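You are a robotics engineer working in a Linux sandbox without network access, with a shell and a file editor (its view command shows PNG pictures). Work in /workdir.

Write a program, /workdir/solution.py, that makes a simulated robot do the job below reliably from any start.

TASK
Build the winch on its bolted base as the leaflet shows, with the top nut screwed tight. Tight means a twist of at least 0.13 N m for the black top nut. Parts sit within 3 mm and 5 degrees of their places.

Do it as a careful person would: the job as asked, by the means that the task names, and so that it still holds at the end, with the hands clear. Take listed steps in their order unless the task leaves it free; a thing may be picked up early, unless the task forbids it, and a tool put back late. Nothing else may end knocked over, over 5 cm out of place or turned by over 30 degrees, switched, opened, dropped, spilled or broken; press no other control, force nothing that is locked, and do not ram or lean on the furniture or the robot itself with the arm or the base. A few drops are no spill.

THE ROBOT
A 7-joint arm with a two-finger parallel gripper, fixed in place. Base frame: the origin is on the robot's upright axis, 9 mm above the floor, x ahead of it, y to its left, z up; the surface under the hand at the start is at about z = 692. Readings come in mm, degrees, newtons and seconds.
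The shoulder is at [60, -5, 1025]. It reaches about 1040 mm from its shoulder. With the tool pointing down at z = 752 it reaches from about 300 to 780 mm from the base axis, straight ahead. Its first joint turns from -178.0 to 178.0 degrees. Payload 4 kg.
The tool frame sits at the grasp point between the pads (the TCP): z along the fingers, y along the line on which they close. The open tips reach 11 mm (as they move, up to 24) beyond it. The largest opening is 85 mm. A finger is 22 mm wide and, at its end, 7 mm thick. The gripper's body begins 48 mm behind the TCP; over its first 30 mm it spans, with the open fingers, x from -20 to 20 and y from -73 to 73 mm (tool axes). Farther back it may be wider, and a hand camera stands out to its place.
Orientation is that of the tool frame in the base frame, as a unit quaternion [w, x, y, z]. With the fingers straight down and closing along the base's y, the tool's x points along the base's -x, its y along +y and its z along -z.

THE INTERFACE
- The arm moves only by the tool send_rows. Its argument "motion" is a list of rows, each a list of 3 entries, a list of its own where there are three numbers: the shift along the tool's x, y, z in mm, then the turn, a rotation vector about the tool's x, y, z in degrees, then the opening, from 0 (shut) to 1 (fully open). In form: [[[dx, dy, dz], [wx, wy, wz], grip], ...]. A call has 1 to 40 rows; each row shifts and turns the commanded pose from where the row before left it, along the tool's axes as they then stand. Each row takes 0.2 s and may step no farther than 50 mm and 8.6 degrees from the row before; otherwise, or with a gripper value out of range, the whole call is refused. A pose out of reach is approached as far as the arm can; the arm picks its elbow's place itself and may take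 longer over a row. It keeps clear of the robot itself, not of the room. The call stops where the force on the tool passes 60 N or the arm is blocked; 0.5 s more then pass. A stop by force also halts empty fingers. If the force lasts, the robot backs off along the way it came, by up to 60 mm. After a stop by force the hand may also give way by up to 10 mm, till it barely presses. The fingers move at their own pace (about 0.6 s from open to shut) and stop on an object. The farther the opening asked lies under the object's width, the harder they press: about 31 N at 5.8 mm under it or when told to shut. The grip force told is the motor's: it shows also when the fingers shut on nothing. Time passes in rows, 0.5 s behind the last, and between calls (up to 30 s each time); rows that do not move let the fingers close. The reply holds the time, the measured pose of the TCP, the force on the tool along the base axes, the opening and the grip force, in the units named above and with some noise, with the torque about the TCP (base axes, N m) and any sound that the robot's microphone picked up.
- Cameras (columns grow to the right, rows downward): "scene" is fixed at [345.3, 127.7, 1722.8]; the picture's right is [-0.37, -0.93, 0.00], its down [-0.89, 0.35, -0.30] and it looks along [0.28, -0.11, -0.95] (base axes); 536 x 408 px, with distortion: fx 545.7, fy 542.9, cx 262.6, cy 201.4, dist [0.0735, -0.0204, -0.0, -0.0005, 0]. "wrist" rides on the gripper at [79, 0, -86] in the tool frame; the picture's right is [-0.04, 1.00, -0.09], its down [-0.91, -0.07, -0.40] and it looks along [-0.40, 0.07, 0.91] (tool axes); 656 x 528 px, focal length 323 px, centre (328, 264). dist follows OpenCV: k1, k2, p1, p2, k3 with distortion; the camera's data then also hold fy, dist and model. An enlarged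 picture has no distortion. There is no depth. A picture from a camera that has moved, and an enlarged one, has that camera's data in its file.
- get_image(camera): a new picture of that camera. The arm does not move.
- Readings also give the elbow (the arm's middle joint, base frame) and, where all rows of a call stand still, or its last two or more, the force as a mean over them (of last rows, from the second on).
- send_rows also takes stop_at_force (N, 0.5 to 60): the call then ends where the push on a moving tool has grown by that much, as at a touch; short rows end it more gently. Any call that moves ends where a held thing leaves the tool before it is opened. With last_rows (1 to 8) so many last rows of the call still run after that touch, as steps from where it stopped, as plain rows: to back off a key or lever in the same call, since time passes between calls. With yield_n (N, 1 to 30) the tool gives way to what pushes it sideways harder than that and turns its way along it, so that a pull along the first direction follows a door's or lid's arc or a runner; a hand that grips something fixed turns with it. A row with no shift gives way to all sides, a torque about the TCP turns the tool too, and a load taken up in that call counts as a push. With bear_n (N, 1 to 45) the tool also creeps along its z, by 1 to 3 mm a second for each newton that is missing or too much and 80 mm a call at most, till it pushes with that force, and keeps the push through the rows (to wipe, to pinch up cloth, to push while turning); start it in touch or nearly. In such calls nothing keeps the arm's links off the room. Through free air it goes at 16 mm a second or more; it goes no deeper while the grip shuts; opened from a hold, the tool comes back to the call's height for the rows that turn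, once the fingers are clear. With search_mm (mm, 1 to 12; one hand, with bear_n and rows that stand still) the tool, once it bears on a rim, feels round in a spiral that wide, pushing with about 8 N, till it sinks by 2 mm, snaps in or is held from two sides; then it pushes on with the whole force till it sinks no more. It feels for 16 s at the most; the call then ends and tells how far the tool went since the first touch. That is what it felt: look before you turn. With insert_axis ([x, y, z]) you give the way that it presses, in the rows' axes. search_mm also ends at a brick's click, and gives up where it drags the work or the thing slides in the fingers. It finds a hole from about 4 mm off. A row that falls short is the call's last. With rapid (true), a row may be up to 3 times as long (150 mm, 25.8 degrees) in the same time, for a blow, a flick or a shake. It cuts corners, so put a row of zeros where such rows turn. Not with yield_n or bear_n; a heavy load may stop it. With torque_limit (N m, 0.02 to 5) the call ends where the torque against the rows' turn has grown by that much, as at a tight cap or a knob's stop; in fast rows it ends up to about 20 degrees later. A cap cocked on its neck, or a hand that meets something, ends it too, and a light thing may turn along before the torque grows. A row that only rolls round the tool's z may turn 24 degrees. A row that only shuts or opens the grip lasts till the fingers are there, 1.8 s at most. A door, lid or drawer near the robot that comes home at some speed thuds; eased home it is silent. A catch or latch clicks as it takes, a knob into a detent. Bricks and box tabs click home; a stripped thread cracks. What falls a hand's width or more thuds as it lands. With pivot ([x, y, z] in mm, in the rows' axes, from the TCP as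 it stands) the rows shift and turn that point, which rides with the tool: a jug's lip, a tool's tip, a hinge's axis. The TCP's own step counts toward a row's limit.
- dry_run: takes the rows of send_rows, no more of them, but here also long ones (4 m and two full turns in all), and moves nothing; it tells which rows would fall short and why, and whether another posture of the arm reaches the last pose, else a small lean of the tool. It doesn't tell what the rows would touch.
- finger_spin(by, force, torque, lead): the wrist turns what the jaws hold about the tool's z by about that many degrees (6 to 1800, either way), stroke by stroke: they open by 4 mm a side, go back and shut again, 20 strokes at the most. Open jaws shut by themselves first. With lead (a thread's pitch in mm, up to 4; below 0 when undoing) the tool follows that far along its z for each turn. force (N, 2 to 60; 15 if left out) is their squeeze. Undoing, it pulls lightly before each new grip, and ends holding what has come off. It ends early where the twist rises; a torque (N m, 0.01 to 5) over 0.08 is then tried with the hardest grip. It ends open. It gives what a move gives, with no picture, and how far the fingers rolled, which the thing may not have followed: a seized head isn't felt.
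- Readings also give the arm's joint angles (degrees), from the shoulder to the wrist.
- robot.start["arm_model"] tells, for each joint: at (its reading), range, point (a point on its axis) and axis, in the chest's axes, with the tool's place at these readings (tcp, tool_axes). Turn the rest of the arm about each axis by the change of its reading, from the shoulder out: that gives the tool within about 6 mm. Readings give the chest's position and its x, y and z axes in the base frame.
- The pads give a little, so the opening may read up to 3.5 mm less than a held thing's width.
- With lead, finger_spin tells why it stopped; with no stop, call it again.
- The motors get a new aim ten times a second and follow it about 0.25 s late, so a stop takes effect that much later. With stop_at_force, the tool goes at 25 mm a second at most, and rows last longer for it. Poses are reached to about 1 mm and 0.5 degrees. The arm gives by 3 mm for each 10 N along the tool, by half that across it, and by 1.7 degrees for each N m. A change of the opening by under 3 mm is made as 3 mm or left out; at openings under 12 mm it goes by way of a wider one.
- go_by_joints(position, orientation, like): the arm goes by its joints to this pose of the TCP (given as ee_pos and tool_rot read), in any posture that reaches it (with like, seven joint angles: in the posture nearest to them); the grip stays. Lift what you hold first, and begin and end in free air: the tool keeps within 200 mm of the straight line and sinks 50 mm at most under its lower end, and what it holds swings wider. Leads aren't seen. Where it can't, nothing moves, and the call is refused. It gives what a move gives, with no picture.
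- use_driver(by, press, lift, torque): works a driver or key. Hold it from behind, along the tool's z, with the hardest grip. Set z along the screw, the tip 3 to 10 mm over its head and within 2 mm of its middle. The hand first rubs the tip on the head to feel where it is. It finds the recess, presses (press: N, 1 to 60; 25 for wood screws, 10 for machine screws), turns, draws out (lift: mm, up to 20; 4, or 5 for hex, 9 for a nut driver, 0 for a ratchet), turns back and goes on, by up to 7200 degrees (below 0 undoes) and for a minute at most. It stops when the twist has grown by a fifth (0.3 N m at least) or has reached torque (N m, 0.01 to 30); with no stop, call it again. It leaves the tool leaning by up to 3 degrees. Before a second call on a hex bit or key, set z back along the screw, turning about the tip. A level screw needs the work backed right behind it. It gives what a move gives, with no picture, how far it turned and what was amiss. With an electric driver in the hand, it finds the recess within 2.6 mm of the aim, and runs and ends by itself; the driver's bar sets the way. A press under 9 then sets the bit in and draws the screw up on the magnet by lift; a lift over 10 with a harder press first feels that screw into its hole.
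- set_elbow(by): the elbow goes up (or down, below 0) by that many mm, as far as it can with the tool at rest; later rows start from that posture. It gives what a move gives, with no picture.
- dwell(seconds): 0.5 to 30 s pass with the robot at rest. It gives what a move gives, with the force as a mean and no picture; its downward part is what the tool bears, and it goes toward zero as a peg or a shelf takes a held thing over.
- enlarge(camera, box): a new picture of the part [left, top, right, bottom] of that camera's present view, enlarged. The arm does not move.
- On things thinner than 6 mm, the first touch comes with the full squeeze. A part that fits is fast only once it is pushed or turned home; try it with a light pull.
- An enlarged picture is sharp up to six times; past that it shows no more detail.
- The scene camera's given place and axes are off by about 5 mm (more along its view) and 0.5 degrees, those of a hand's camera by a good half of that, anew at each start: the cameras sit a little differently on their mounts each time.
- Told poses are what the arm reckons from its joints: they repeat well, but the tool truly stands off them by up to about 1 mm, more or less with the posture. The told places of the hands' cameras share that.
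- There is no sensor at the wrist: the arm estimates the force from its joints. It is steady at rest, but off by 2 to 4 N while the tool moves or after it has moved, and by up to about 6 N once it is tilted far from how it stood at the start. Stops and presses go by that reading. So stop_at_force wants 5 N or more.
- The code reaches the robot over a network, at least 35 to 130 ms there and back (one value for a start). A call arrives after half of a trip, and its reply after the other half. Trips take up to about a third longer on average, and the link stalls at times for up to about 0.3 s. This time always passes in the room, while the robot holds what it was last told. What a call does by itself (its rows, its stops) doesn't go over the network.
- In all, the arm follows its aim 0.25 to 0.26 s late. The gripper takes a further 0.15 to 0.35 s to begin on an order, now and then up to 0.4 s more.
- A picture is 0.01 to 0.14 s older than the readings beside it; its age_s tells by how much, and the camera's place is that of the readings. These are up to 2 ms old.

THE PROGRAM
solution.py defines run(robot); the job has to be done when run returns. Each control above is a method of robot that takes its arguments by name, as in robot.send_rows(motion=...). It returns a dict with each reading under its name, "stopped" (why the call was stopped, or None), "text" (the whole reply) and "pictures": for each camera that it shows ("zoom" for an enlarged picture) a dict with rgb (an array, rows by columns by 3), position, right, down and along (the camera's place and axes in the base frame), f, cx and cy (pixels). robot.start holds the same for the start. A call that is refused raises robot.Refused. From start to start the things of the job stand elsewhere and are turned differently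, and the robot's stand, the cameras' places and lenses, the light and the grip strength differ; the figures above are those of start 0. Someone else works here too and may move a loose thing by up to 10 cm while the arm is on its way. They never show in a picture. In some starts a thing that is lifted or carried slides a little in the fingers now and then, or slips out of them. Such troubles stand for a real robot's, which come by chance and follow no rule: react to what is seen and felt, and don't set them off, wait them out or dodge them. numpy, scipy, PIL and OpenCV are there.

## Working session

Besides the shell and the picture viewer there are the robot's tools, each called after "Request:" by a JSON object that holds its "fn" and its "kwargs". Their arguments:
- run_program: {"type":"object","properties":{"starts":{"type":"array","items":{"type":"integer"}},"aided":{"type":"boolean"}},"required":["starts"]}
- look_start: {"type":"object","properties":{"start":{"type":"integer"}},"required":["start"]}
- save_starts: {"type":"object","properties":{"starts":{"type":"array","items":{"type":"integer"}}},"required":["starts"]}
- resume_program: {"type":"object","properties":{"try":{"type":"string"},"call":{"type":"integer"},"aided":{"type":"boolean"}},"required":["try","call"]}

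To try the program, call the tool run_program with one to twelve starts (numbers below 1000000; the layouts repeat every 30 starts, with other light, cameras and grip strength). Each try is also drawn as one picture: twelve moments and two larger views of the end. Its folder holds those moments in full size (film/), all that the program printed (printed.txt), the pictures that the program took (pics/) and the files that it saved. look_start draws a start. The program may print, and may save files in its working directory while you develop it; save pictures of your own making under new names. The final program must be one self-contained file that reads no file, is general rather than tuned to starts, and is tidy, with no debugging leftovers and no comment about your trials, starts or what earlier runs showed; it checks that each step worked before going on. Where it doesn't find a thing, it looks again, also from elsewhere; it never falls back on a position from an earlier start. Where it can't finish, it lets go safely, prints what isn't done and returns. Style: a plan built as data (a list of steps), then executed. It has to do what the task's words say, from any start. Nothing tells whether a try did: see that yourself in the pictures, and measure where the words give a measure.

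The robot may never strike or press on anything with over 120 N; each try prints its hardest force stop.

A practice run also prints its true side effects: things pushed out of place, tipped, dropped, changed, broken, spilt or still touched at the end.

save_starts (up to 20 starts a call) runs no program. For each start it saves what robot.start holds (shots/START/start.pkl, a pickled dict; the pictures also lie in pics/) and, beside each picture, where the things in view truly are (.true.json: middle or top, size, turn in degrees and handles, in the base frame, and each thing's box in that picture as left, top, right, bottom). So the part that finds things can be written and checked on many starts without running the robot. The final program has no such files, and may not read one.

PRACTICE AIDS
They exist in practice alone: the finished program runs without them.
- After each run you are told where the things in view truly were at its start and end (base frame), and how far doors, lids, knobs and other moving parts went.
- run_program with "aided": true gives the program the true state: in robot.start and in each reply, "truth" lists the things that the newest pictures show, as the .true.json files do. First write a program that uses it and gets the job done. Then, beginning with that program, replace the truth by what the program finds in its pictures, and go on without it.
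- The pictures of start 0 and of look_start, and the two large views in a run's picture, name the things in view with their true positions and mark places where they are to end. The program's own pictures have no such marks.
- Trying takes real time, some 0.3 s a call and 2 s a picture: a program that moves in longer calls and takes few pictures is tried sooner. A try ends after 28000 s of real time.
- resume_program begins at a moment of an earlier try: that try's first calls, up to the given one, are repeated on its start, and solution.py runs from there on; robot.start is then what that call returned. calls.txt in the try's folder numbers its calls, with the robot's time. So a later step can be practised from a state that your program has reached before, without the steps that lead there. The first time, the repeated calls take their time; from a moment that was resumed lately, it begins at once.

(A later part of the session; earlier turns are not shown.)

```bash
cd /workdir && cat src/parts/60_grasp.py src/parts/70_steps.py
```

```text
# ---------------------------------------------------------------- choosing grips

# The costs of the fingers' tilts against a part's axis, and of how much wider than the part they open.
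TILTS = {0: 0.0, 12: 0.3, 25: 0.5, -12: 0.9, 35: 1.2, -25: 1.8, -35: 2.6, 50: 3.0, -50: 4.0}
SPARES = {14: 0.0, 9: 0.5, 5: 2.0}
MOST_TWIST = 145.0
NOT_RIGHTING = 12.0  # the cost of a hold by which a toppled part can only be laid elsewhere
SHOVE = 28.0  # how far a part is pushed that leaves the fingers no room

# The hand round a part, with the part's width there and the opening at which the hand comes or leaves.
Hold = namedtuple("Hold", "cost tool width gap", defaults=(None, None, None))


def grip_at(level, past_axis, tilt, width):
    """The tilted tool with the lowest corner of its pads at this level, and so far past the upright axis."""
    side, axes = np.copysign(1, tilt), pointing_down(0, tilt)
    return Pose([-side * past_axis, 0, level] - axes @ [-side * PAD_HALF_WIDTH, 0, tip_reach(width)], axes)


def grips(part, tilt):
    """The tool's poses in the part's frame with the pads on its flanks, from the best to the worst."""
    for level in np.linspace(*part.kind.grip[1:], 3) * part.scale[2]:
        flank = part.kind.face[1] * part.scale[2] - level
        past_axis = np.clip(0.3 * flank / np.tan(np.radians(max(abs(tilt), 0.1))), 3.5, PAD_HALF_WIDTH)
        yield grip_at(level, past_axis, tilt, part.width)


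def grazing_depth(part, hold):
    """How much deeper than planned the finger tips go: the washer is so thin that they must reach its underside."""
    tips = part.own(hold.tool.apply(hand_points(round(hold.width))))[:, 2].min()
    return max(tips + 0.3, 0) if part.kind is WASHER and part.pose.lean < 30 else 0.0


def handles(part):
    """The places and turns at which a part has its width, in groups that are alike for setting it down."""
    if part.kind is not FEEDER:
        return [[upright([0, 0, 0], yaw) for yaw in range(0, 360, 15)]]
    if part.width < 1.5 * BAR_WIDTH:
        return [[upright([BAR_MIDDLE * part.scale[0], 0, 0], end)] for end in (0, 180)]
    return [[upright([0, 0, 0], end + yaw)] for yaw in (0, -15, 15, -28, 28) for end in (0, 180)]


def strain(tool):
    """The cost of the arm's posture; infinite where the tool can't get there or be lifted from there."""
    tilt = angle_between(tool.R[:, 2], -UP)
    if abs(twist(tool)) > MOST_TWIST - tilt or tilt > 56 or not all(map(arm_joints, (tool, tool.shifted(UP * 110)))):
        return np.inf
    return (twist(tool) / 85) ** 2 * (1 + tilt / 40)


def cheapest_hold(bench, part, options, but=()):
    """The best of these (cost, tool pose) options once the room for the hand is counted; None if none has room."""
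    best = Hold(np.inf)
    for cost, tool in sorted(options, key=lambda option: option[0]):
        if cost >= best.cost - 0.2:
            break
        if bench.has_room(tool, part.width, [part, *but]):
            for spare, spare_cost in SPARES.items():
                if cost + spare_cost < best.cost:
                    gap = min(part.width + spare, FULL_GAP)
                    total = cost + spare_cost + bench.tightness(tool, gap, [part, *but])
                    best = Hold(total, tool, part.width, gap) if total < best.cost else best
    return best if best.tool else None


def plan_setting(bench, held, targets, but=()):
    """The best hold that has the held part at one of the targets or, for want of room, just above it."""
    tools = [target @ held.pose.inverse() for target in targets]
    for early in (0, 4, 8, 14, 20, 27):
        hold = cheapest_hold(bench, held, [(strain(tool) + 1.5 * early, tool.shifted(UP * early)) for tool in tools], but)
        if hold:
            return hold
    return None


def plan_pick(bench, part, targets, tilts=tuple(TILTS), whim=0.0, but=()):
    """The best hold on a loose part with which it can be set at one of the targets. Whim varies the choice."""
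    best, spins = Hold(np.inf), handles(part)
    for tilt in tilts:
        for (depth, grip), (rank, alike) in product(enumerate(grips(part, tilt)), enumerate(spins)):
            cost = TILTS[tilt] + 0.6 * depth + 0.1 * rank
            tools = [part.pose @ spin @ grip for spin in alike]
            strains = [strain(tool) + whim * np.random.random() for tool in tools] if cost < best.cost else [np.inf]
            if cost + min(strains) >= best.cost - 0.2:
                continue
            setting = plan_setting(bench, part.at((alike[0] @ grip).inverse()), targets, [part, *but])
            options = [(cost + setting.cost + more, tool) for more, tool in zip(strains, tools)] if setting else []
            hold = cheapest_hold(bench, part, [option for option in options if option[0] < best.cost], but)
            best = hold if hold and hold.cost < best.cost else best
    return best if best.tool else None


def righted(held):
    """The axes nearest to upright that the hand can give a held part; None if it wouldn't fall upright from there."""
    axes = max((pointing_down(0, tilt) @ held.pose.R for tilt in steps(55, 5)), key=lambda axes: axes[2, 2])
    most_lean = 3 if held.kind is SPINDLE else heading([held.kind.face[1] * held.scale[2], held.width]) - 2
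    return axes if angle_between(axes[:, 2], UP) < most_lean else None


def plan_righting(bench, part, whim=0.0, but=()):
    """The best hold on a toppled part, if possible one by which it can be tipped upright."""
    place, yaws, held = UP * max(part.kind.grip[1:]), heading(part.pose.R[:, 2]) + np.array([0, 180]), part
    if part.kind is FEEDER and abs(part.pose.R[2, 1]) > 0.7:
        place, held = [FEEDER_MIDDLE, 0, 3], part.held_across(FEEDER_LENGTH)
    elif part.kind is FEEDER:
        yaws = part.pose.yaw + 180 + steps(28, 14)
    elif part.kind in (LOWER_JAW, UPPER_JAW):
        place, yaws, held = UP, steps(180, 15), part.held_across(FLANGE_WIDTH)
    if held.width > FULL_GAP - 2 or part.kind is DRUM:
        return None
    middle, options = part.place(place), []
    depth = min(7, middle[2] - part.bounds[0][2] - 1.5, middle[2] - bench.table - 1.2)
    for yaw, (tilt, past_axis) in product(yaws, ((0, 11), (25, 5), (-25, 5), (35, 2.5), (-35, 2.5), (50, 0))):
        tool = upright(middle, yaw) @ grip_at(-depth, past_axis, tilt, held.width)
        axes = righted(held.at(tool.inverse() @ part.pose))
        cost = NOT_RIGHTING if axes is None else angle_between(axes[:, 2], UP) / 20
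        options.append((cost + strain(tool) + whim * np.random.random(), tool))
    return cheapest_hold(bench, held, options, [part, *but])


def plan_removal(bench, part, whim=0.0, but=()):
    """The best hold by which a loose part can be put aside: the usual one, else a makeshift; None if there is none."""
    plan = partial(plan_pick, bench, targets=parking_poses(bench, part), whim=whim, but=[part, *but])
    hold = plan(part)
    if not hold and part.kind is FEEDER:
        hold = plan(part.held_across(BAR_WIDTH))
    if not hold and part.pose.lean > 50:
        hold = plan_righting(bench, part, whim, but)
    return hold


def plan_shove(bench, part):
    """The start and the end of a low, level push with shut fingers that frees a part or gives it more room, or None."""
    def is_open(push):
        swept = np.concatenate(np.linspace(part.outline + 0.2 * push, part.outline + push, 5))
        on_table = length(bench.clutter.inner_table - middle - push).min() < 80
        return on_table and bench.distance(swept, [part]).min() > -1.5

    def room(push):
        return bench.distance(part.outline + push, [part], far=60.0).mean()

    middle, levels = part.place(UP * max(part.kind.grip[1:])), np.arange(bench.table + 1, part.bounds[1][2] - 1, 2)
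    pushes = list(filter(is_open, np.random.permutation(raised(circle(SHOVE, 12), 0.0))))
    freeing = [push for push in pushes if plan_removal(bench, part.at(part.pose.shifted(0.8 * push)), but=[part])]
    for choice in (freeing, [push for push in pushes if room(push) > room(0)]):
        for level, push, tilt, yaw in product(levels, choice, (0, 25), range(0, 360, 45)):
            tool = upright([*middle[:2], level], heading(push) + yaw) @ grip_at(0, PAD_HALF_WIDTH * (tilt == 0), tilt, 0)
            while part.distance(tool.apply(hand_points(0))).min() < 2.5:
                tool = tool.shifted(-unit(push))
            if strain(tool) < np.inf and all(bench.has_room(tool.shifted(t * push), 0, [part]) for t in (0, 0.5, 1)):
                return tool, tool.shifted(push)
    return None


def lying_on(bench, part):
    """The loose parts that this one would take along if it were lifted."""
    sweep = np.concatenate([part.outline + UP * rise for rise in range(3, 40, 2)])
    return [other for other in bench.loose if other is not part and other.distance(sweep).min() < -1.6]


def lying_on_base(bench):
    """The loose parts that lie where the winch is to be."""
    return [part for part in bench.loose if length(bench.base.own(part.outline)[:, :2]).min() < 66]


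def parking_poses(bench, part, axes=None):
    """Poses of the part on the freest spot of the table that is easily reached, lying as usual or with these axes."""
    places = bench.clutter.inner_table
    room = bench.distance(places + UP * 4, [part], far=110.0)
    stretch = np.abs(length(places[:, :2] - SHOULDER[:2]) - 480).clip(90)
    place = places[(room - 0.08 * length(places - bench.base.pose.p) - 0.4 * stretch).argmax()]
    resting = part.at(Pose([0, 0, 0], attitudes(part.kind, False)[0] if axes is None else axes))
    return [upright(place - UP * resting.bounds[0][2], yaw) @ resting.pose for yaw in range(0, 360, 15)]


def ways_to_rest(bench, held, lay):
    """Sets of poses for a held part, the best first: upright, tipping that way, handy for righting, with the axes lay."""
    yield parking_poses(bench, held)
    yield parking_poses(bench, held, righted(held))
    poses = parking_poses(bench, held, lay)
    holds = [plan_righting(bench, Thing(held.kind, pose, held.scale)) for pose in poses]
    yield [pose for pose, hold in zip(poses, holds) if hold and hold.cost < NOT_RIGHTING]
    yield poses


def what_to_move(bench, part, targets, tilts):
    """The loose part to put aside where this one can't be taken to the targets as things lie: itself or a neighbour."""
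    def nearness(other):
        return other.distance(np.array([part.top, targets[0].p])).min()

    others = sorted((other for other in bench.loose if other is not part and nearness(other) < 130), key=nearness)
    poses = parking_poses(bench, part)
    if plan_pick(bench, part.at(poses[0]), targets, tilts, but=[part]):
        if plan_pick(bench, part, poses):
            return part
        targets, tilts = poses, tuple(TILTS)
    return next((other for other in others if plan_pick(bench, part, targets, tilts, but=[other])), part)


def has_room_to_turn(bench, nut, tool):
    return abs(twist(tool)) < 105 and arm_joints(tool) and bench.has_room(tool, nut.width + 12, bench.fitted)


def stroke_start(bench, nut):
    """The tool's pose on the nut from which it can turn farthest clockwise."""
    tools = [upright(nut.pose.p, azimuth(nut.pose.p) - angle) @ next(grips(nut, 0)) for angle in steps(100, 5)]
    runs, _ = ndimage.label([bool(has_room_to_turn(bench, nut, tool)) for tool in tools])
    if not runs.any():
        raise Trouble("there is no room to turn the nut")
    return tools[np.argmax(runs == np.bincount(runs[runs > 0]).argmax())]


# ---------------------------------------------------------------- the steps

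SQUEEZE = 9.0  # how far under a part's width the fingers are told to shut
THREAD_PITCH, NUT_SEAT = 1.5, 110.0
TIGHT_TORQUE = 0.13  # N m
STOP_TORQUE = 0.5  # N m; what ends a stroke, well over the joints' friction that shows in the reading
LONGEST_THREAD = 1900.0  # degrees; past them the pads are slipping on a seated nut, and half that torque will do


class Fitter:
    """Does the steps of the plan. Each step raises Trouble unless it has seen or felt that it worked."""

    def __init__(self, robot, kinds):
        self.bench = Bench(robot, kinds)
        self.arm = self.bench.arm
        self.attempt = 0
        self.setbacks = Trouble, robot.Refused, ValueError, cv2.error  # the last two: nothing in view to measure
        self.lay = None  # the axes that the held part had on the table

    def prepare(self):
        """Finds everything roughly, calibrates the camera, and then finds everything again more exactly."""
        bench = self.bench
        views = bench.find_base()
        for calibrated in (False, True):
            if calibrated:
                bench.calibrate()
                dbg("base", bench.base.pose.p.round(1), bench.base.scale.round(3), "yaw %.1f" % bench.base.pose.yaw)  #DBG
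            bench.leaflet, bench.loose = find_leaflet(views, bench.base), []
            bench.take_stock(views)
        views.clear()
        if bench.missing():
            bench.survey()

    def locate(self, kind):
        """A loose part of this kind, freshly measured; the table is looked over again if need be."""
        bench = self.bench
        for _ in range(2):
            surveyed = bench.stale or all(part.kind is not kind for part in bench.loose)
            if surveyed:
                bench.survey()
            part = next((bench.inspect(part) for part in bench.loose if part.kind is kind), None)
            bench.stale = part is None or bench.stale and not surveyed
            if not bench.stale:
                return part
        raise Trouble(f"the {kind.name} can't be found")

    def has_hold_of(self, part):
        return self.arm.gap > part.width - 0.6 * SQUEEZE

    def check_grip(self):
        held = self.bench.held
        if not self.has_hold_of(held):
            self.bench.held, self.bench.stale = None, True
            raise Trouble(f"the {held.kind.name} isn't in the fingers")

    def measure_held(self):
        """Looks how the part sits in the fingers. Returns how far it is from where it was thought to be."""
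        bench, arm = self.bench, self.arm
        self.check_grip()
        expected = bench.held.at(arm.tool @ bench.held.pose)
        seen = fit_held(expected, bench.close_look(expected.outline, 10))
        if seen is None:
            raise Trouble(f"the {expected.kind.name} can't be made out in the fingers")
        dbg("  held", ((seen.pose.p - expected.pose.p) @ turn([0, 0, arm.tool.yaw])).round(1), turn_vector(seen.pose.R @ expected.pose.R.T).round(1))  #DBG
        bench.held = expected.at(arm.tool.inverse() @ seen.pose)
        return length(seen.outline - expected.outline).max()

    def pick(self, part, hold):
        bench, arm = self.bench, self.arm
        dbg("pick", part.kind.name, "cost %.1f tilt %.0f twist %.0f spare %.0f" % (hold.cost, np.degrees(np.arcsin(hold.tool.R[2, 0])), twist(hold.tool), hold.gap - hold.width), "width %.0f" % hold.width)  #DBG
        rise = way_out(hold.tool) * 22
        arm.set_gap(hold.gap)
        bench.travel(hold.tool.shifted(rise + UP * 6))
        arm.sink_to(hold.tool.shifted(rise))
        views, others = [bench.close_look(part.outline)], bench.neighbours(part)
        seen = fit(part, views, slack((2, 2, 0)), others)
        dbg("  before", (seen.pose.p - part.pose.p).round(2), "support %.2f" % support(seen, views, others, play=0.5))  #DBG
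        if views_of(seen, views, others) and support(seen, views, others, play=0.5) < 0.3:
            raise Trouble(f"the {part.kind.name} has moved")
        goal = hold.tool.shifted(seen.pose.p - part.pose.p - UP * grazing_depth(part, hold))
        if arm.move(goal, 4, stop_at_force=9) and arm.tool.p[2] > hold.tool.p[2] + 2:
            raise Trouble(f"the fingers met something at the {part.kind.name}")
        arm.set_gap(hold.width - SQUEEZE)
        bench.loose.remove(part)
        pose = centred(arm.tool.inverse() @ seen.pose, hold.tool.inverse() @ part.pose)
        bench.held, self.lay = Thing(part.kind, pose, part.scale, hold.width), part.pose.R
        self.check_grip()
        arm.move(arm.tool.shifted(UP * 20), 5)
        self.check_grip()

    def lower(self, goal):
        """Lowers the held part till it rests. Returns whether the tool has come down to the goal."""
        for _ in range(5):
            before = self.arm.tool.p[2]
            stopped = self.arm.move(goal.shifted(-1.5 * UP), 3, stop_at_force=10)
            dbg("  lower", (self.arm.tool.p - goal.p).round(1), self.arm.force, "gap %.1f" % (self.arm.gap - self.bench.held.width), (stopped or "")[:40])  #DBG
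            self.check_grip()
            if self.arm.tool.p[2] < goal.p[2] + 1.5 or self.arm.tool.p[2] > before - 0.7 or not stopped:
                break
        return self.arm.tool.p[2] < goal.p[2] + 5

    def set_down(self, targets, mouth):
        """Brings the held part to one of the targets, straight down from above the height mouth. Returns the hold."""
        bench, arm = self.bench, self.arm
        for aside in ((0, 0, 0), (0, 0, 0), (0, 0, 0), (1.3, 0, 0), (-1.3, 0, 0), (0, 1.3, 0), (0, -1.3, 0)):
            hold = plan_setting(bench, bench.held, targets)
            if hold is None:
                raise Trouble(f"there is no room to set the {bench.held.kind.name} down as it is held")
            target = bench.held.at(hold.tool @ bench.held.pose)
            rise = UP * (max(mouth - target.pose.p[2], 0) + 11)
            bench.travel(bench.in_plain_view(hold.tool.shifted(rise)))
            if self.measure_held() < 3:
                goal = target.pose @ bench.held.pose.inverse()
                goal = goal.shifted(turn([0, 0, goal.yaw]) @ aside)
                arm.sink_to(goal.shifted(rise - 6 * UP))
                if self.lower(goal):
                    return hold
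                arm.move(goal.shifted(rise), 5)
        raise Trouble(f"the {bench.held.kind.name} doesn't go down")

    def let_go(self, gap):
        held, self.bench.held = self.bench.held, None
        part = Thing(held.kind, self.arm.tool @ held.pose, held.scale)
        self.arm.set_gap(gap)
        self.arm.move(self.arm.tool.shifted(way_out(self.arm.tool) * 24), 8)
        return part

    def put_aside(self):
        """Sets the held part on a free spot of the table, upright if it can."""
        bench = self.bench
        for poses in ways_to_rest(bench, bench.held, self.lay):
            if plan_setting(bench, bench.held, poses):
                break
        part = self.let_go(self.set_down(poses, poses[0].p[2] + 5).gap)
        dbg("parked lean %.0f low %.1f" % (part.pose.lean, part.bounds[0][2] - bench.table))  #DBG
        if part.pose.lean < 25 and part.bounds[0][2] < bench.table + 6:
            bench.loose.insert(0, part)
        else:
            bench.stale = True

    def shove(self, part):
        """Pushes a loose part away from what leaves the fingers no room."""
        bench, arm = self.bench, self.arm
        push = plan_shove(bench, part)
        if push is None:
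            raise Trouble(f"the {part.kind.name} can't be got at")
        dbg("shove", part.kind.name, (push[1].p - push[0].p).round(), "level %.0f" % (push[0].p[2] - 24 - bench.table))  #DBG
        arm.set_gap(0)
        bench.travel(push[0].shifted(UP * 28))
        if not arm.move(push[0], 4, stop_at_force=9):
            bench.loose.remove(part)
            arm.move(push[1], 2, stop_at_force=9)

    def park(self, part):
        """Moves a loose part to a free spot of the table."""
        dbg("park", part.kind.name)  #DBG
        bench = self.bench
        seen = bench.inspect(part)
        hold = seen and plan_removal(bench, seen, self.attempt)
        bench.stale |= not hold
        if hold:
            self.pick(seen, hold)
            self.put_aside()
        elif seen:
            self.shove(seen)

    def take(self, kind, targets, tilts):
        """Picks up a part so that it can be set at one of the targets, and first makes room for that."""
        bench = self.bench
        for _ in range(5):
            part = self.locate(kind)
            in_the_way = lying_on(bench, part) + [other for other in lying_on_base(bench) if other is not part]
            hold = None if in_the_way else plan_pick(bench, part, targets, tilts, self.attempt)
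            if hold:
                return self.pick(part, hold)
            self.park(in_the_way[0] if in_the_way else what_to_move(bench, part, targets, tilts))
        raise Trouble(f"there is no way to take the {kind.name}")

    def check_seat(self, seat, mouth, least_support=0.45):
        """Whether a part is seen on its seat. One that hangs above the seat is noted as loose."""
        bench = self.bench
        views, others = bench.look_at(seat, mouth), bench.neighbours(seat)
        part = fit_on_guide(seat, mouth, views, others, least_support)
        if part is None:
            return False
        off = seat.pose.inverse() @ part.pose
        dbg("  seat", off.p.round(1), "lean %.1f yaw %.1f" % (off.lean, off.yaw))  #DBG
        if length(off.p) < SEAT_PLAY and off.lean < 4 and (seat.kind is not FEEDER or abs(off.yaw) < 3):
            bench.fitted.append(seat)
            return True
        bench.loose.insert(0, part)
        return False

    def mount(self, kind, place, guide_top=POST_TOP):
        """Slides a part down the post or a pin onto its seat; the nut is started on its thread."""
        base = self.bench.base
        seat, mouth = Thing(kind, Pose(base.place(place), base.pose.R), base.scale), base.place(UP * guide_top)[2]
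        if self.attempt and kind in self.bench.missing() and self.check_seat(seat, mouth, 0.65):
            return
        targets = [seat.pose] if kind is FEEDER else [upright(seat.pose.p, yaw) for yaw in range(0, 360, 15)]
        self.take(kind, targets, (0,) if kind is NUT else tuple(TILTS))
        hold = self.set_down(targets, mouth)
        if kind is NUT:
            self.arm.move(self.arm.tool.shifted(-1.5 * UP))
            self.screw(seat, range(7, 266, 7), torque_limit=STOP_TORQUE)
        self.let_go(hold.gap)
        if not self.check_seat(seat, mouth):
            raise Trouble(f"the {kind.name} isn't on its seat")

    def screw(self, nut, angles, **options):
        """Turns the gripped nut through these angles, as far as there is room. Returns how far, and why it stopped."""
        bench, arm = self.bench, self.arm
        start, axis = arm.tool, bench.base.pose.p
        lead = -UP * THREAD_PITCH * bench.base.scale[2] / 360
        poses = [upright(axis + lead * angle, -angle) @ start.shifted(-axis) for angle in angles]
        poses = list(takewhile(partial(has_room_to_turn, bench, nut), poses))
        stopped = arm.follow(poses, **options)
        dbg("  screw %.0f" % (twist(start) - twist(arm.tool)), "z %.1f" % (arm.tool.p[2] - bench.table), arm.force, (stopped or "")[:40])  #DBG
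        return twist(start) - twist(arm.tool), stopped

    def tighten(self):
        """Screws the nut down stroke by stroke, till it bears twice the twist asked for with the hand at rest."""
        bench, arm = self.bench, self.arm
        nut, seat = bench.fitted[-1], bench.base.place(UP * NUT_SEAT)[2]
        turned = 0.0
        arm.set_gap(nut.width + 12)
        for _ in range(40):
            start = stroke_start(bench, nut)
            bench.travel(start.shifted(UP * 6))
            arm.sink_to(start)
            arm.set_gap(nut.width - SQUEEZE)
            if not self.has_hold_of(nut):
                raise Trouble("the nut isn't in the fingers")
            limit = STOP_TORQUE if turned < LONGEST_THREAD else STOP_TORQUE / 2
            angle, stopped = self.screw(nut, range(5, 195, 5), torque_limit=limit)
            turned += angle
            sunk = nut.pose.p[2] - THREAD_PITCH * nut.scale[2] * angle / 360
            nut = bench.fitted[-1] = nut.at(nut.pose.at_height(max(sunk, seat)))
            for _ in range(10):
                if stopped and arm.torque < STOP_TORQUE:
                    self.screw(nut, [0.7])
            loaded = arm.torque
            arm.set_gap(nut.width + 12)
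            dbg("  twist %.2f" % (loaded - arm.torque))  #DBG
            if stopped and loaded - arm.torque > 2 * TIGHT_TORQUE:
                break
        else:
            raise Trouble("the nut doesn't get tight")
        bench.fitted.pop()
        if not self.check_seat(nut.at(nut.pose.at_height(seat)), seat + 8):
            bench.fitted.append(nut)
            bench.loose = [part for part in bench.loose if part.kind is not NUT]
            raise Trouble("the nut is tight before it is down")

    def withdraw(self):
        """Leaves the hand empty and well above the work; a held part is set down first."""
        bench, arm = self.bench, self.arm
        try:
            if bench.held:
                self.check_grip()
                self.put_aside()
        except self.setbacks:
            if bench.held:
                arm.move(arm.tool.at_height(bench.table), 4, stop_at_force=8)
                self.let_go(bench.held.width + 14)
            bench.stale = True
        arm.set_gap(max(arm.opening, arm.gap + 6))
        bench.rise()


# ---------------------------------------------------------------- the plan

Step = namedtuple("Step", "title action arguments", defaults=((),))

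PLAN = [
    Step("find the base and the parts", Fitter.prepare),
    Step("put a gear on the left pin", Fitter.mount, (GEAR, (-PIN_OFFSET, 0, DISC_TOP), PIN_TOP)),
    Step("put a gear on the right pin", Fitter.mount, (GEAR, (PIN_OFFSET, 0, DISC_TOP), PIN_TOP)),
    Step("put on the thrust washer", Fitter.mount, (WASHER, (0, 0, 32.2))),
    Step("put on the lower bearing", Fitter.mount, (BEARING, (0, 0, 35.5))),
    Step("put on the spacer", Fitter.mount, (SPACER, (0, 0, 50.6))),
    Step("put on the upper bearing", Fitter.mount, (BEARING, (0, 0, 59.9))),
    Step("put on the drum", Fitter.mount, (DRUM, (0, 0, 20.5))),
    Step("put on the lower jaw", Fitter.mount, (LOWER_JAW, (0, 0, 77.1))),
    Step("put on the stripper ring", Fitter.mount, (RED_RING, (0, 0, 80.4))),
    Step("put on the upper jaw", Fitter.mount, (UPPER_JAW, (0, 0, 90.6))),
    Step("put on the feeder arm", Fitter.mount, (FEEDER, (0, 0, 102))),
    Step("start the top nut", Fitter.mount, (NUT, (0, 0, 115))),
    Step("screw the top nut tight", Fitter.tighten),
    Step("put in the spindle", Fitter.mount, (SPINDLE, (0, 0, 57.5))),
    Step("take the hand clear", Fitter.withdraw),
]
ATTEMPTS = 6


def run(robot):
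    fitter = Fitter(robot, [step.arguments[0] for step in PLAN if step.action is Fitter.mount])
    for number, step in enumerate(PLAN):
        for fitter.attempt in range(ATTEMPTS):
            checkpoint(fitter, number)  #DBG
            try:
                step.action(fitter, *step.arguments)
                break
            except fitter.setbacks as trouble:
                print(f"{step.title}: {trouble}")
                fitter.withdraw()
        else:
            print("Not done:", "; ".join(left.title for left in PLAN[number:]))
            return
    print("The winch is built and its top nut is tight.")
```

```bash
cd /workdir && cat src/parts/35_find.py; cat tools/pics.py; sed -n 1,5p runs/041_start113/calls.txt
```

```text
# ---------------------------------------------------------------- finding the things

SEAT_PLAY = 2.7  # how far from its seat a part may be seen


class Chart:
    """The table round a place as the views show it from above, in square cells."""
    CELL, COUNT = 3.0, 480

    def __init__(self, middle, views, bare_before=False):
        self.origin = middle - np.array([1, 1, 0]) * self.CELL * self.COUNT / 2
        self.views = views
        bare, seen = (next(self.shares(colour, [0])) > 0 for colour in ("table", "any"))
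        table = ndimage.binary_opening(bare | bare_before & ~seen, iterations=2)
        patches, _ = ndimage.label(table)
        self.table = patches == np.bincount(patches[table], minlength=2).argmax()
        self.extent = self.hull(np.argwhere(self.table))
        self.open_ground = ndimage.binary_fill_holes(ndimage.binary_closing(self.table, iterations=14))

    def hull(self, cells):
        corners = cv2.convexHull(cells[:, ::-1].astype(np.int32))
        return cv2.fillConvexPoly(np.zeros(self.table.shape, np.uint8), corners, 1) > 0

    def cells(self, points):
        return np.clip(np.rint((points - self.origin)[..., :2] / self.CELL), 0, self.COUNT - 1).astype(int)

    def places(self, mask, height=0.0):
        return raised(np.argwhere(mask) * self.CELL, height) + self.origin

    def shares(self, colour, heights, but=()):
        """At each height, the share of the views that see this colour above each cell, these things aside."""
        marks = [(1 - view.fingers) << (view.colours[colour] & ~view.cover(but)) for view in self.views]
        for height in heights:
            votes = np.zeros((2, self.COUNT, self.COUNT), np.float32)
            for view, mark in zip(self.views, marks):
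                lens = np.array([[view.focal, 0, view.centre[0]], [0, view.focal, view.centre[1]], [0, 0, 1]])
                plane = np.transpose([[0, self.CELL, 0], [self.CELL, 0, 0], self.origin + UP * height - view.camera.p])
                seen = cv2.warpPerspective(mark, lens @ view.camera.R.T @ plane, votes.shape[1:],
                                           flags=cv2.INTER_NEAREST | cv2.WARP_INVERSE_MAP)
                votes += [seen == 2, seen > 0]
            yield votes[0] / np.maximum(votes[1], 1)

    def footprint(self, things, margin):
        covered = np.any([self.hull(self.cells(thing.outline)) for thing in things], 0)
        return ndimage.distance_transform_edt(~covered) * self.CELL <= margin


class Clutter:
    """Whatever else stands on and round the table: the space through which no view sees bare table."""
    LAYER, TALLEST = 9.0, 270.0

    def __init__(self, chart, things):
        known = chart.footprint(things, 12)
        feet = ndimage.binary_opening(chart.extent & ~chart.table & ~known, iterations=2)
        heights, overhang = feet * self.LAYER, ndimage.distance_transform_edt(~feet) * chart.CELL < 20
        levels = np.arange(self.LAYER, self.TALLEST / 1.15, self.LAYER)
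        for level, bare in zip(levels, chart.shares("table", levels)):
            borne = ndimage.maximum_filter(heights, 3) > max(level - 30, 0)
            heights[overhang & borne & (bare == 0)] = level + self.LAYER
        heights *= 1.15
        heights[~chart.hull(np.vstack([np.argwhere(chart.table), chart.cells(SHOULDER)])) & ~known] = self.TALLEST
        block = int(self.LAYER / chart.CELL)
        heights = ndimage.maximum_filter(heights, block)[::block, ::block]
        free = heights[..., None] <= np.arange(0, 1.5 * self.TALLEST, self.LAYER)
        self.field = np.float32(ndimage.distance_transform_edt(free) - 0.5) * self.LAYER
        self.origin = chart.origin
        patches, count = ndimage.label(ndimage.binary_erosion(feet & chart.open_ground, iterations=4))
        self.feet = [chart.places(patches == patch + 1) for patch in range(count)]
        self.inner_table = chart.places(ndimage.binary_erosion(chart.open_ground, iterations=30))[::23]

    def distance(self, points):
        cells = np.moveaxis((points - self.origin) / self.LAYER, -1, 0)
        return ndimage.map_coordinates(self.field, cells, order=1, mode="nearest")

    def has_moved(self, view):
        """Whether the view shows bare table where something stood."""
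        return any((view.shows(foot) & view.look_up(view.colours["table"], foot)).mean() > 0.8
                   for foot in self.feet if len(foot) > 40)


def upright(place, yaw=0.0):
    return Pose(place, turn([0, 0, yaw]))


def find_base(views, levels):
    """The base, with its x along the pins to the robot's right; its disc is sought at these levels."""
    (pixel, _), view = max(((view.widest_wood(), view) for view in views), key=lambda patch: patch[0][1])
    around = grid(steps(24, 4), steps(24, 4), [-DISC_TOP])
    shifts = np.concatenate([view.hit(pixel, level) + around for level in levels])
    disc = best_match([Thing(DISC, Pose([0, 0, 0]), (s, s, 1)) for s in np.arange(0.78, 1.26, 0.03)], shifts, views, 5)
    nearby = grid(steps(4, 2), steps(4, 2), steps(6, 3))
    right = azimuth(disc.pose.p) - 90
    base = best_match([Thing(BASE, upright(disc.pose.p, right + yaw), disc.scale) for yaw in steps(45, 3)],
                      nearby, views, 4)
    post = best_match([Thing(POST, base.pose.shifted(UP * DISC_TOP * (1 - s)), base.scale * [1, 1, s])
                       for s in np.arange(0.78, 1.36, 0.03)], nearby * [1, 1, 0], views, 4)
    base = fit(Thing(BASE, base.pose.at_height(post.pose.p[2]), post.scale), views,
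               slack(yaw=3, scale=0.05, mount=1), reaches=(5, 3, 2, 1.2))
    turns = [base.at(upright(base.pose.p, right + (base.pose.yaw + by - right + 90) % 180 - 90)) for by in (0, 90)]
    return best_match(turns, np.zeros((1, 3)), views, 2)


def find_leaflet(views, base):
    """The leaflet, which leans behind the base and whose rim is lighter than the table beside it."""
    def rim(inward, sides):
        foot = [[0.5 * inward, inward, z] for z in steps(150, 10)]
        return foot + [[x, 2 * x, side * (215 - inward)] for x in range(3, 70, 3) for side in sides]

    def contrast(leaflet, shifts, sides):
        inside, outside, beyond = (leaflet.place(rim(inward, sides)) + shifts[:, None] for inward in (2, -2, -8))
        count = 0
        for view in views:
            paper, *table = (view.look_up(view.rgb[..., 0], points) for points in (inside, outside, beyond))
            bare = view.look_up(view.colours["table"], beyond)
            count += (view.shows(beyond) * (paper > 1.2 * np.maximum(*table)) * (1 + bare)).sum(1)
        return count

    turned = [Thing(LEAFLET, Pose(base.pose.p, turn([0, 0, base.pose.yaw + 90 + yaw]) @ turn([90, 0, 0])), (1, 1, 1))
              for yaw in steps(12, 0.5)]
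    card = best_of(turned, np.outer(np.arange(140, 320), base.pose.R[:, 1]), partial(contrast, sides=()))
    sized = [Thing(LEAFLET, card.pose, scale) for scale in grid([1], np.arange(0.86, 1.2, 0.04), np.arange(0.84, 1.2, 0.01))]
    return best_of(sized, np.outer(steps(100, 2), card.pose.R[:, 2]), partial(contrast, sides=(-1, 1)))


def find_holder(chart, base):
    wood = (next(chart.shares("wood", [PLATE_TOP])) > 0.5) & chart.extent & ~chart.footprint([base], 6)
    wood = ndimage.binary_opening(ndimage.binary_fill_holes(wood), iterations=5)
    patches, count = ndimage.label(wood)
    found = []
    for patch in np.argsort(-np.bincount(patches[wood], minlength=1))[:min(count, 3)]:
        places = chart.places(patches == patch)
        along = heading(np.linalg.eigh(np.cov(places[:, :2].T))[1][:, 1])
        variants = [Thing(HOLDER, upright(places.mean(0), along + end + yaw), base.scale)
                    for end in (0, 180) for yaw in steps(8, 2)]
        shifts = grid(steps(48, 3), steps(12, 3), [0]) @ turn([0, 0, along]).T
        holder = fit(best_match(variants, shifts, chart.views, 3), chart.views, slack((5, 5, 0), yaw=3))
        found.append((support(holder, chart.views), holder))
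    share, holder = max(found, key=lambda entry: entry[0], default=(0.0, None))
    return holder if share > 0.2 else None


def attitudes(kind, odd):
    """The ways a part usually lies, or the odd ones: propped on something, toppled or upside down."""
    def every(yaw_step, *pitches, then=([0, 0, 0],)):
        return [turn([0, 0, yaw]) @ turn([0, pitch, 0]) @ turn(last)
                for yaw, pitch, last in product(range(0, 360, yaw_step), pitches, then) if pitch != 90 or yaw < 180]

    if kind is FEEDER and odd:
        rolled = [every(12, pitch, then=([roll, 0, 0], [-roll, 0, 0])) for pitch, roll in ((-18, 30), (-10, 55), (14, 90))]
        return sum(rolled, every(12, 0, -34, 180))
    if kind is FEEDER:
        return every(12, -18)
    if not odd:
        return [turn([0, 0, yaw]) for yaw in ((0, 5.6, 11.2, 16.9) if kind is GEAR else (0,))]
    if kind is SPINDLE:
        return every(5, 85)
    if kind is GEAR:
        return every(40, 14, 30, 50, then=(0 * UP, 11.2 * UP)) + every(10, 90, then=(0 * UP, 11.2 * UP))
    toppled = every(360, 180) if kind in (DRUM, LOWER_JAW, UPPER_JAW) else every(15, 90)
    return every(45, 12, 26) + every(20, 45, 67) + toppled


def loose_slack(kind):
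    return slack(lean=15, yaw=10 if kind in (GEAR, FEEDER) else 0)


def likely_tops(kind, chart, scale, known, odd):
    """Where the colours allow the top of such a part, in clusters, the likeliest first."""
    radius, face = kind.face[0] * scale[0] / chart.CELL, kind.face[1] * scale[2]
    ring = np.float32(np.abs(np.hypot(*np.meshgrid(steps(radius + 1, 1), steps(radius + 1, 1))) - radius) < 0.6)
    greys = ("dark", "bright")
    alike = [thing for thing in known if thing.kind.colour in (greys if kind.colour in greys else (kind.colour,))]
    heights = np.arange(0 if odd else face, 48 if odd and kind is SPINDLE else face + 36 + 9 * odd, 3)
    reach = Thing(kind, Pose(0 * UP), scale).bounds[1][1]
    ground = ndimage.binary_closing(chart.open_ground, iterations=int(reach / chart.CELL) + 10)
    odds = np.array([cv2.filter2D(share, -1, ring / ring.sum()) * (ground | chart.open_ground)
                     for share in chart.shares(kind.colour, heights, alike)])
    likely = odds > (0.2 if odd else 0.3)
    clusters, count = ndimage.label(ndimage.binary_dilation(likely.any(0), iterations=2))
    ranks = np.argsort(ndimage.maximum(odds.max(0), clusters, np.arange(count + 1))[1:])[::-1] + 1
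    return [np.vstack([chart.places(layer & (clusters == cluster), height) for layer, height in zip(likely, heights)])
            for cluster in ranks[:12]]


def merit(thing, views, others):
    """How surely the views show this part at its pose."""
    return support(thing, views, others) * min(1.0, 0.4 + colour_share(thing, thing.kind.colour, views, others))


def views_of(thing, views, others):
    return [view for view in views if view.shows(thing.face(), others).mean() > 0.7]


def is_gone(thing, views, others):
    views = views_of(thing, views, others)
    return bool(views) and support(thing, views, others, play=2.0) < 0.25


def sightings(kind, chart, scale, known, odd):
    """The likeliest parts of this kind among what the known things leave unexplained, each with its merit."""
    between_cells = grid((0, 0.5), (0, 0.5), [0]) * chart.CELL if kind is GEAR and not odd else [0]
    variants = [Thing(kind, Pose(shift - axes[:, 2] * kind.face[1] * scale[2], axes), scale)
                for axes in attitudes(kind, odd) for shift in between_cells]
    peaks = []
    for tops in likely_tops(kind, chart, scale, known, odd):
        scores = np.array([match(variant, tops, chart.views, 3) for variant in variants])
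        for _ in range(2):
            variant, top = np.unravel_index(scores.argmax(), scores.shape)
            peaks.append((scores.max(), variants[variant].at(variants[variant].pose.shifted(tops[top]))))
            scores[:, length((tops - tops[top])[:, :2]) < 20] = 0
    for score, thing in sorted(peaks, key=lambda peak: -peak[0])[:5]:
        if score > 0.08:
            thing = fit(thing, chart.views, loose_slack(kind), reaches=(3, 2, 1.2))
            if len(views_of(thing, chart.views, known)) >= 2:
                yield merit(thing, chart.views, known), thing


def may_rest(thing, table, others):
    """Whether the part lies on the table or on one of the other things, and is inside none of them."""
    height = thing.bounds[0][2] - table
    propped = min(other.distance(thing.outline).min() for other in others) < 3
    steady = thing.kind is FEEDER or abs((thing.pose.lean + 45) % 90 - 45) < 10
    inside = any(np.median(other.distance(thing.face(-1.5))) < 2.5 for other in others if other.kind.grip)
    return height > -3 and not inside and (propped or steady and height < 3)


def find_parts(kinds, chart, scale, known, odd):
    """As many of these parts as the views show; the surest sightings are settled first."""
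    missing, found, seen = list(kinds), [], []
    rounds = [(False, (False,), 0.6), (False, (True,), 0.55), (True, (False, True) if odd else (), 0.4)]
    rounds += [(True, (), 0.3)] * odd
    for oddly, feeder, least_merit in rounds:
        for kind in {kind.name: kind for kind in missing if (kind is FEEDER) in feeder}.values():
            seen += sightings(kind, chart, scale, known + found, oddly)
        for value, thing in sorted(seen, key=lambda entry: -entry[0]):
            if value > least_merit and thing.kind in missing and may_rest(thing, chart.origin[2], known + found):
                missing.remove(thing.kind)
                found.append(thing)
    find_parts.seen = seen  #DBG
    dbg("  merits", [(t.kind.name[-8:], round(float(v), 2), round(t.pose.lean)) for v, t in seen if t in found and (v < 0.62 or t.pose.lean > 25)], "false", [(t.kind.name[-8:], round(float(v), 2)) for v, t in seen if v > 0.33 and all(length(t.pose.p - o.pose.p) > 25 for o in found)])  #DBG
    return found


def best_fit(plain, odd, views, freedom, others=(), least=0.4):
    """The best fit that keeps the lean of a plain start, unless a free one is clearly better; None if all are poor."""
    kept = [fit(start, views, freedom * (slack((0, 0, 0), lean=1) == 0), others) for start in plain]
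    free = [fit(start, views, freedom, others) for start in kept[:1] + odd]
    shares = np.array([support(thing, views, others, play=0.4) for thing in kept + free])
    best = np.argmax(shares + [0.13 * (thing in kept) for thing in kept + free])
    dbg("  fit", (kept + free)[best].kind.name[-12:], shares.round(2), best, (kept + free)[best].pose.p.round(1).tolist(), "lean %.1f" % (kept + free)[best].pose.lean)  #DBG
    return (kept + free)[best] if shares[best] > least else None


def pivoted(part, spin):
    return part.at(Pose(part.top, spin) @ part.pose.shifted(-part.top))


def leg_evidence(feeder, views, others):
    """The edge points of the feeder arm's leg that the views show, less those that they don't."""
    leg, others = Thing(FEEDER_LEG, feeder.pose, feeder.scale), [feeder, *others]
    counts = {view: len(view.edges_of(leg, others)[0]) for view in views}
    return sum(count * (2 * support(leg, [view], others, play=0.6) - 1) for view, count in counts.items() if count >= 25)


def right_way_round(part, views, others):
    """The part; a feeder arm is turned over if its leg shows better so, for nothing else tells its faces apart."""
    if part.kind is not FEEDER:
        return part
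    over = fit(part.at(Pose(part.top, part.pose.R @ turn([180, 0, 0]))), views, loose_slack(FEEDER) / 2, others)
    dbg("  legs", [round(leg_evidence(one, views, others)) for one in (part, over)])  #DBG
    return max(part, over, key=lambda feeder: leg_evidence(feeder, views, others))


def fit_near(part, views, others):
    """The best fit of a part near this pose; one that lies askew is also tried tipped to every side."""
    shifts, turns = grid(steps(10, 1), steps(10, 1), steps(8, 2)), [[0 * UP]]
    if part.kind is FEEDER or part.pose.lean > 10:
        turns = [[polar(tip, side + yaw) for tip in (9, 16, 23) for yaw in (0, 20, 40)] for side in range(0, 360, 60)]
        turns.append(np.outer(steps(25, 5), UP))
    starts = [part] + [best_match([pivoted(part, turn(by)) for by in alike], shifts, views, 2, others) for alike in turns]
    level = [pivoted(start, swing(start.pose.R[:, 2], UP)) for start in starts if part.pose.lean < 10]
    return best_fit(level, starts[bool(level):], views, loose_slack(part.kind), others, least=-1)


def fit_loose(part, views, others):
    """The loose part near where it is thought to be; None if the views don't show it."""
    for least in (0.6, 0.4):
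        part = right_way_round(fit_near(part, views, others), views, others)
        if support(part, views, others, play=0.4) > least:
            return part
    return None


def fit_on_guide(seat, mouth, views, others, least):
    """The part on its seat or caught anywhere above it, up to the height mouth; None if the views don't show it."""
    spins = steps(10, 5) if seat.kind is GEAR else steps(180, 6) if seat.kind is FEEDER else [0]
    variants = [seat.at(seat.pose @ upright([0, 0, 0], spin)) for spin in spins]
    heights = np.arange(0, mouth + 6 - seat.pose.p[2])
    level = [best_match(variants, np.outer(rises, UP), views, 2, others) for rises in ([0], heights)]
    leaning = [pivoted(level[0], turn(polar(lean, yaw))) for lean in (7, 18, 29) for yaw in range(0, 360, 45)]
    cocked = best_match(leaning, grid(steps(14, 2), steps(14, 2), heights[::3]), views, 3, others)
    part = best_fit(level, [cocked], views, loose_slack(seat.kind) / 2, others, least)
    return right_way_round(part, views, others) if part and part.pose.p[2] > seat.pose.p[2] - SEAT_PLAY else None


def centred(pose, planned):
    """A part's pose in the tool frame once the pads have squared it between them."""
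    axis = pose.R[:, 2]
    return Pose([pose.p[0], planned.p[1], pose.p[2]], swing(axis, axis * [1, 0, 1]) @ pose.R)


def fit_held(part, view):
    """The part as it sits in the fingers, where it may have slid or swung; None if the view doesn't show it."""
    tool = view.stance.tool
    slides = grid(steps(10, 0.7), [0], steps(10, 0.7)) @ tool.R.T
    pad = tool.apply(grid(steps(PAD_HALF_WIDTH, 2), [part.width / 2 - 1], tip_reach(part.width) - np.arange(0, 30, 2)))
    apart = part.distance(pad - slides[:, None]).min(1)
    slides = slides[apart < max(apart.min(), 0) + 1]
    swings = [pivoted(part, turn(tool.R[:, 1] * angle)) for angle in steps(24, 4)]
    slid, swung = (best_match(variants, slides, [view], 1.5) for variants in ([part], swings))
    return best_fit([part, slid], [swung], [view], loose_slack(part.kind) / 3, least=0.3)
"""pics.py RUN a b [scale] [cols]: the non-survey pictures between calls a and b of a run without log -> tmp/a.png"""
import sys,glob,cv2; sys.path[:0]=['/workdir/tools']
from mont import mont
def listing(run):
    calls=[l.split() for l in open(f'/workdir/runs/{run}/calls.txt')]
    files=sorted(glob.glob(f'/workdir/runs/{run}/pics/*.png'),key=lambda f:int(f.split('/')[-1].split('_')[0]))[2:]
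    pics=[(int(c[0]),float(c[1]),c[3]) for c in calls if c[3] in('enlarge','get_image')]
    nums={p[0] for p in pics if p[2]=='enlarge'}
    return [(n,t,k,f,(n-1 in nums or n+1 in nums) and k=='enlarge') for (n,t,k),f in zip(pics,files)]
if __name__=='__main__':
    run,a,b=sys.argv[1],int(sys.argv[2]),int(sys.argv[3]); ims=[]
    for n,t,k,f,tile in listing(run):
        if a<=n<=b and not tile and k=='enlarge':
            im=cv2.resize(cv2.imread(f),None,fx=float(sys.argv[4]),fy=float(sys.argv[4]),interpolation=cv2.INTER_AREA); cv2.putText(im,f'{n} {t:.0f}s',(3,12),0,.45,(0,255,255),1); ims.append(im)
    mont(ims,'/workdir/tmp/a.png',int(sys.argv[5])); print(len(ims))
1 1.4 s send_rows
2 9.2 s go_by_joints
3 10.0 s send_rows
4 11.7 s send_rows
5 11.8 s enlarge
```

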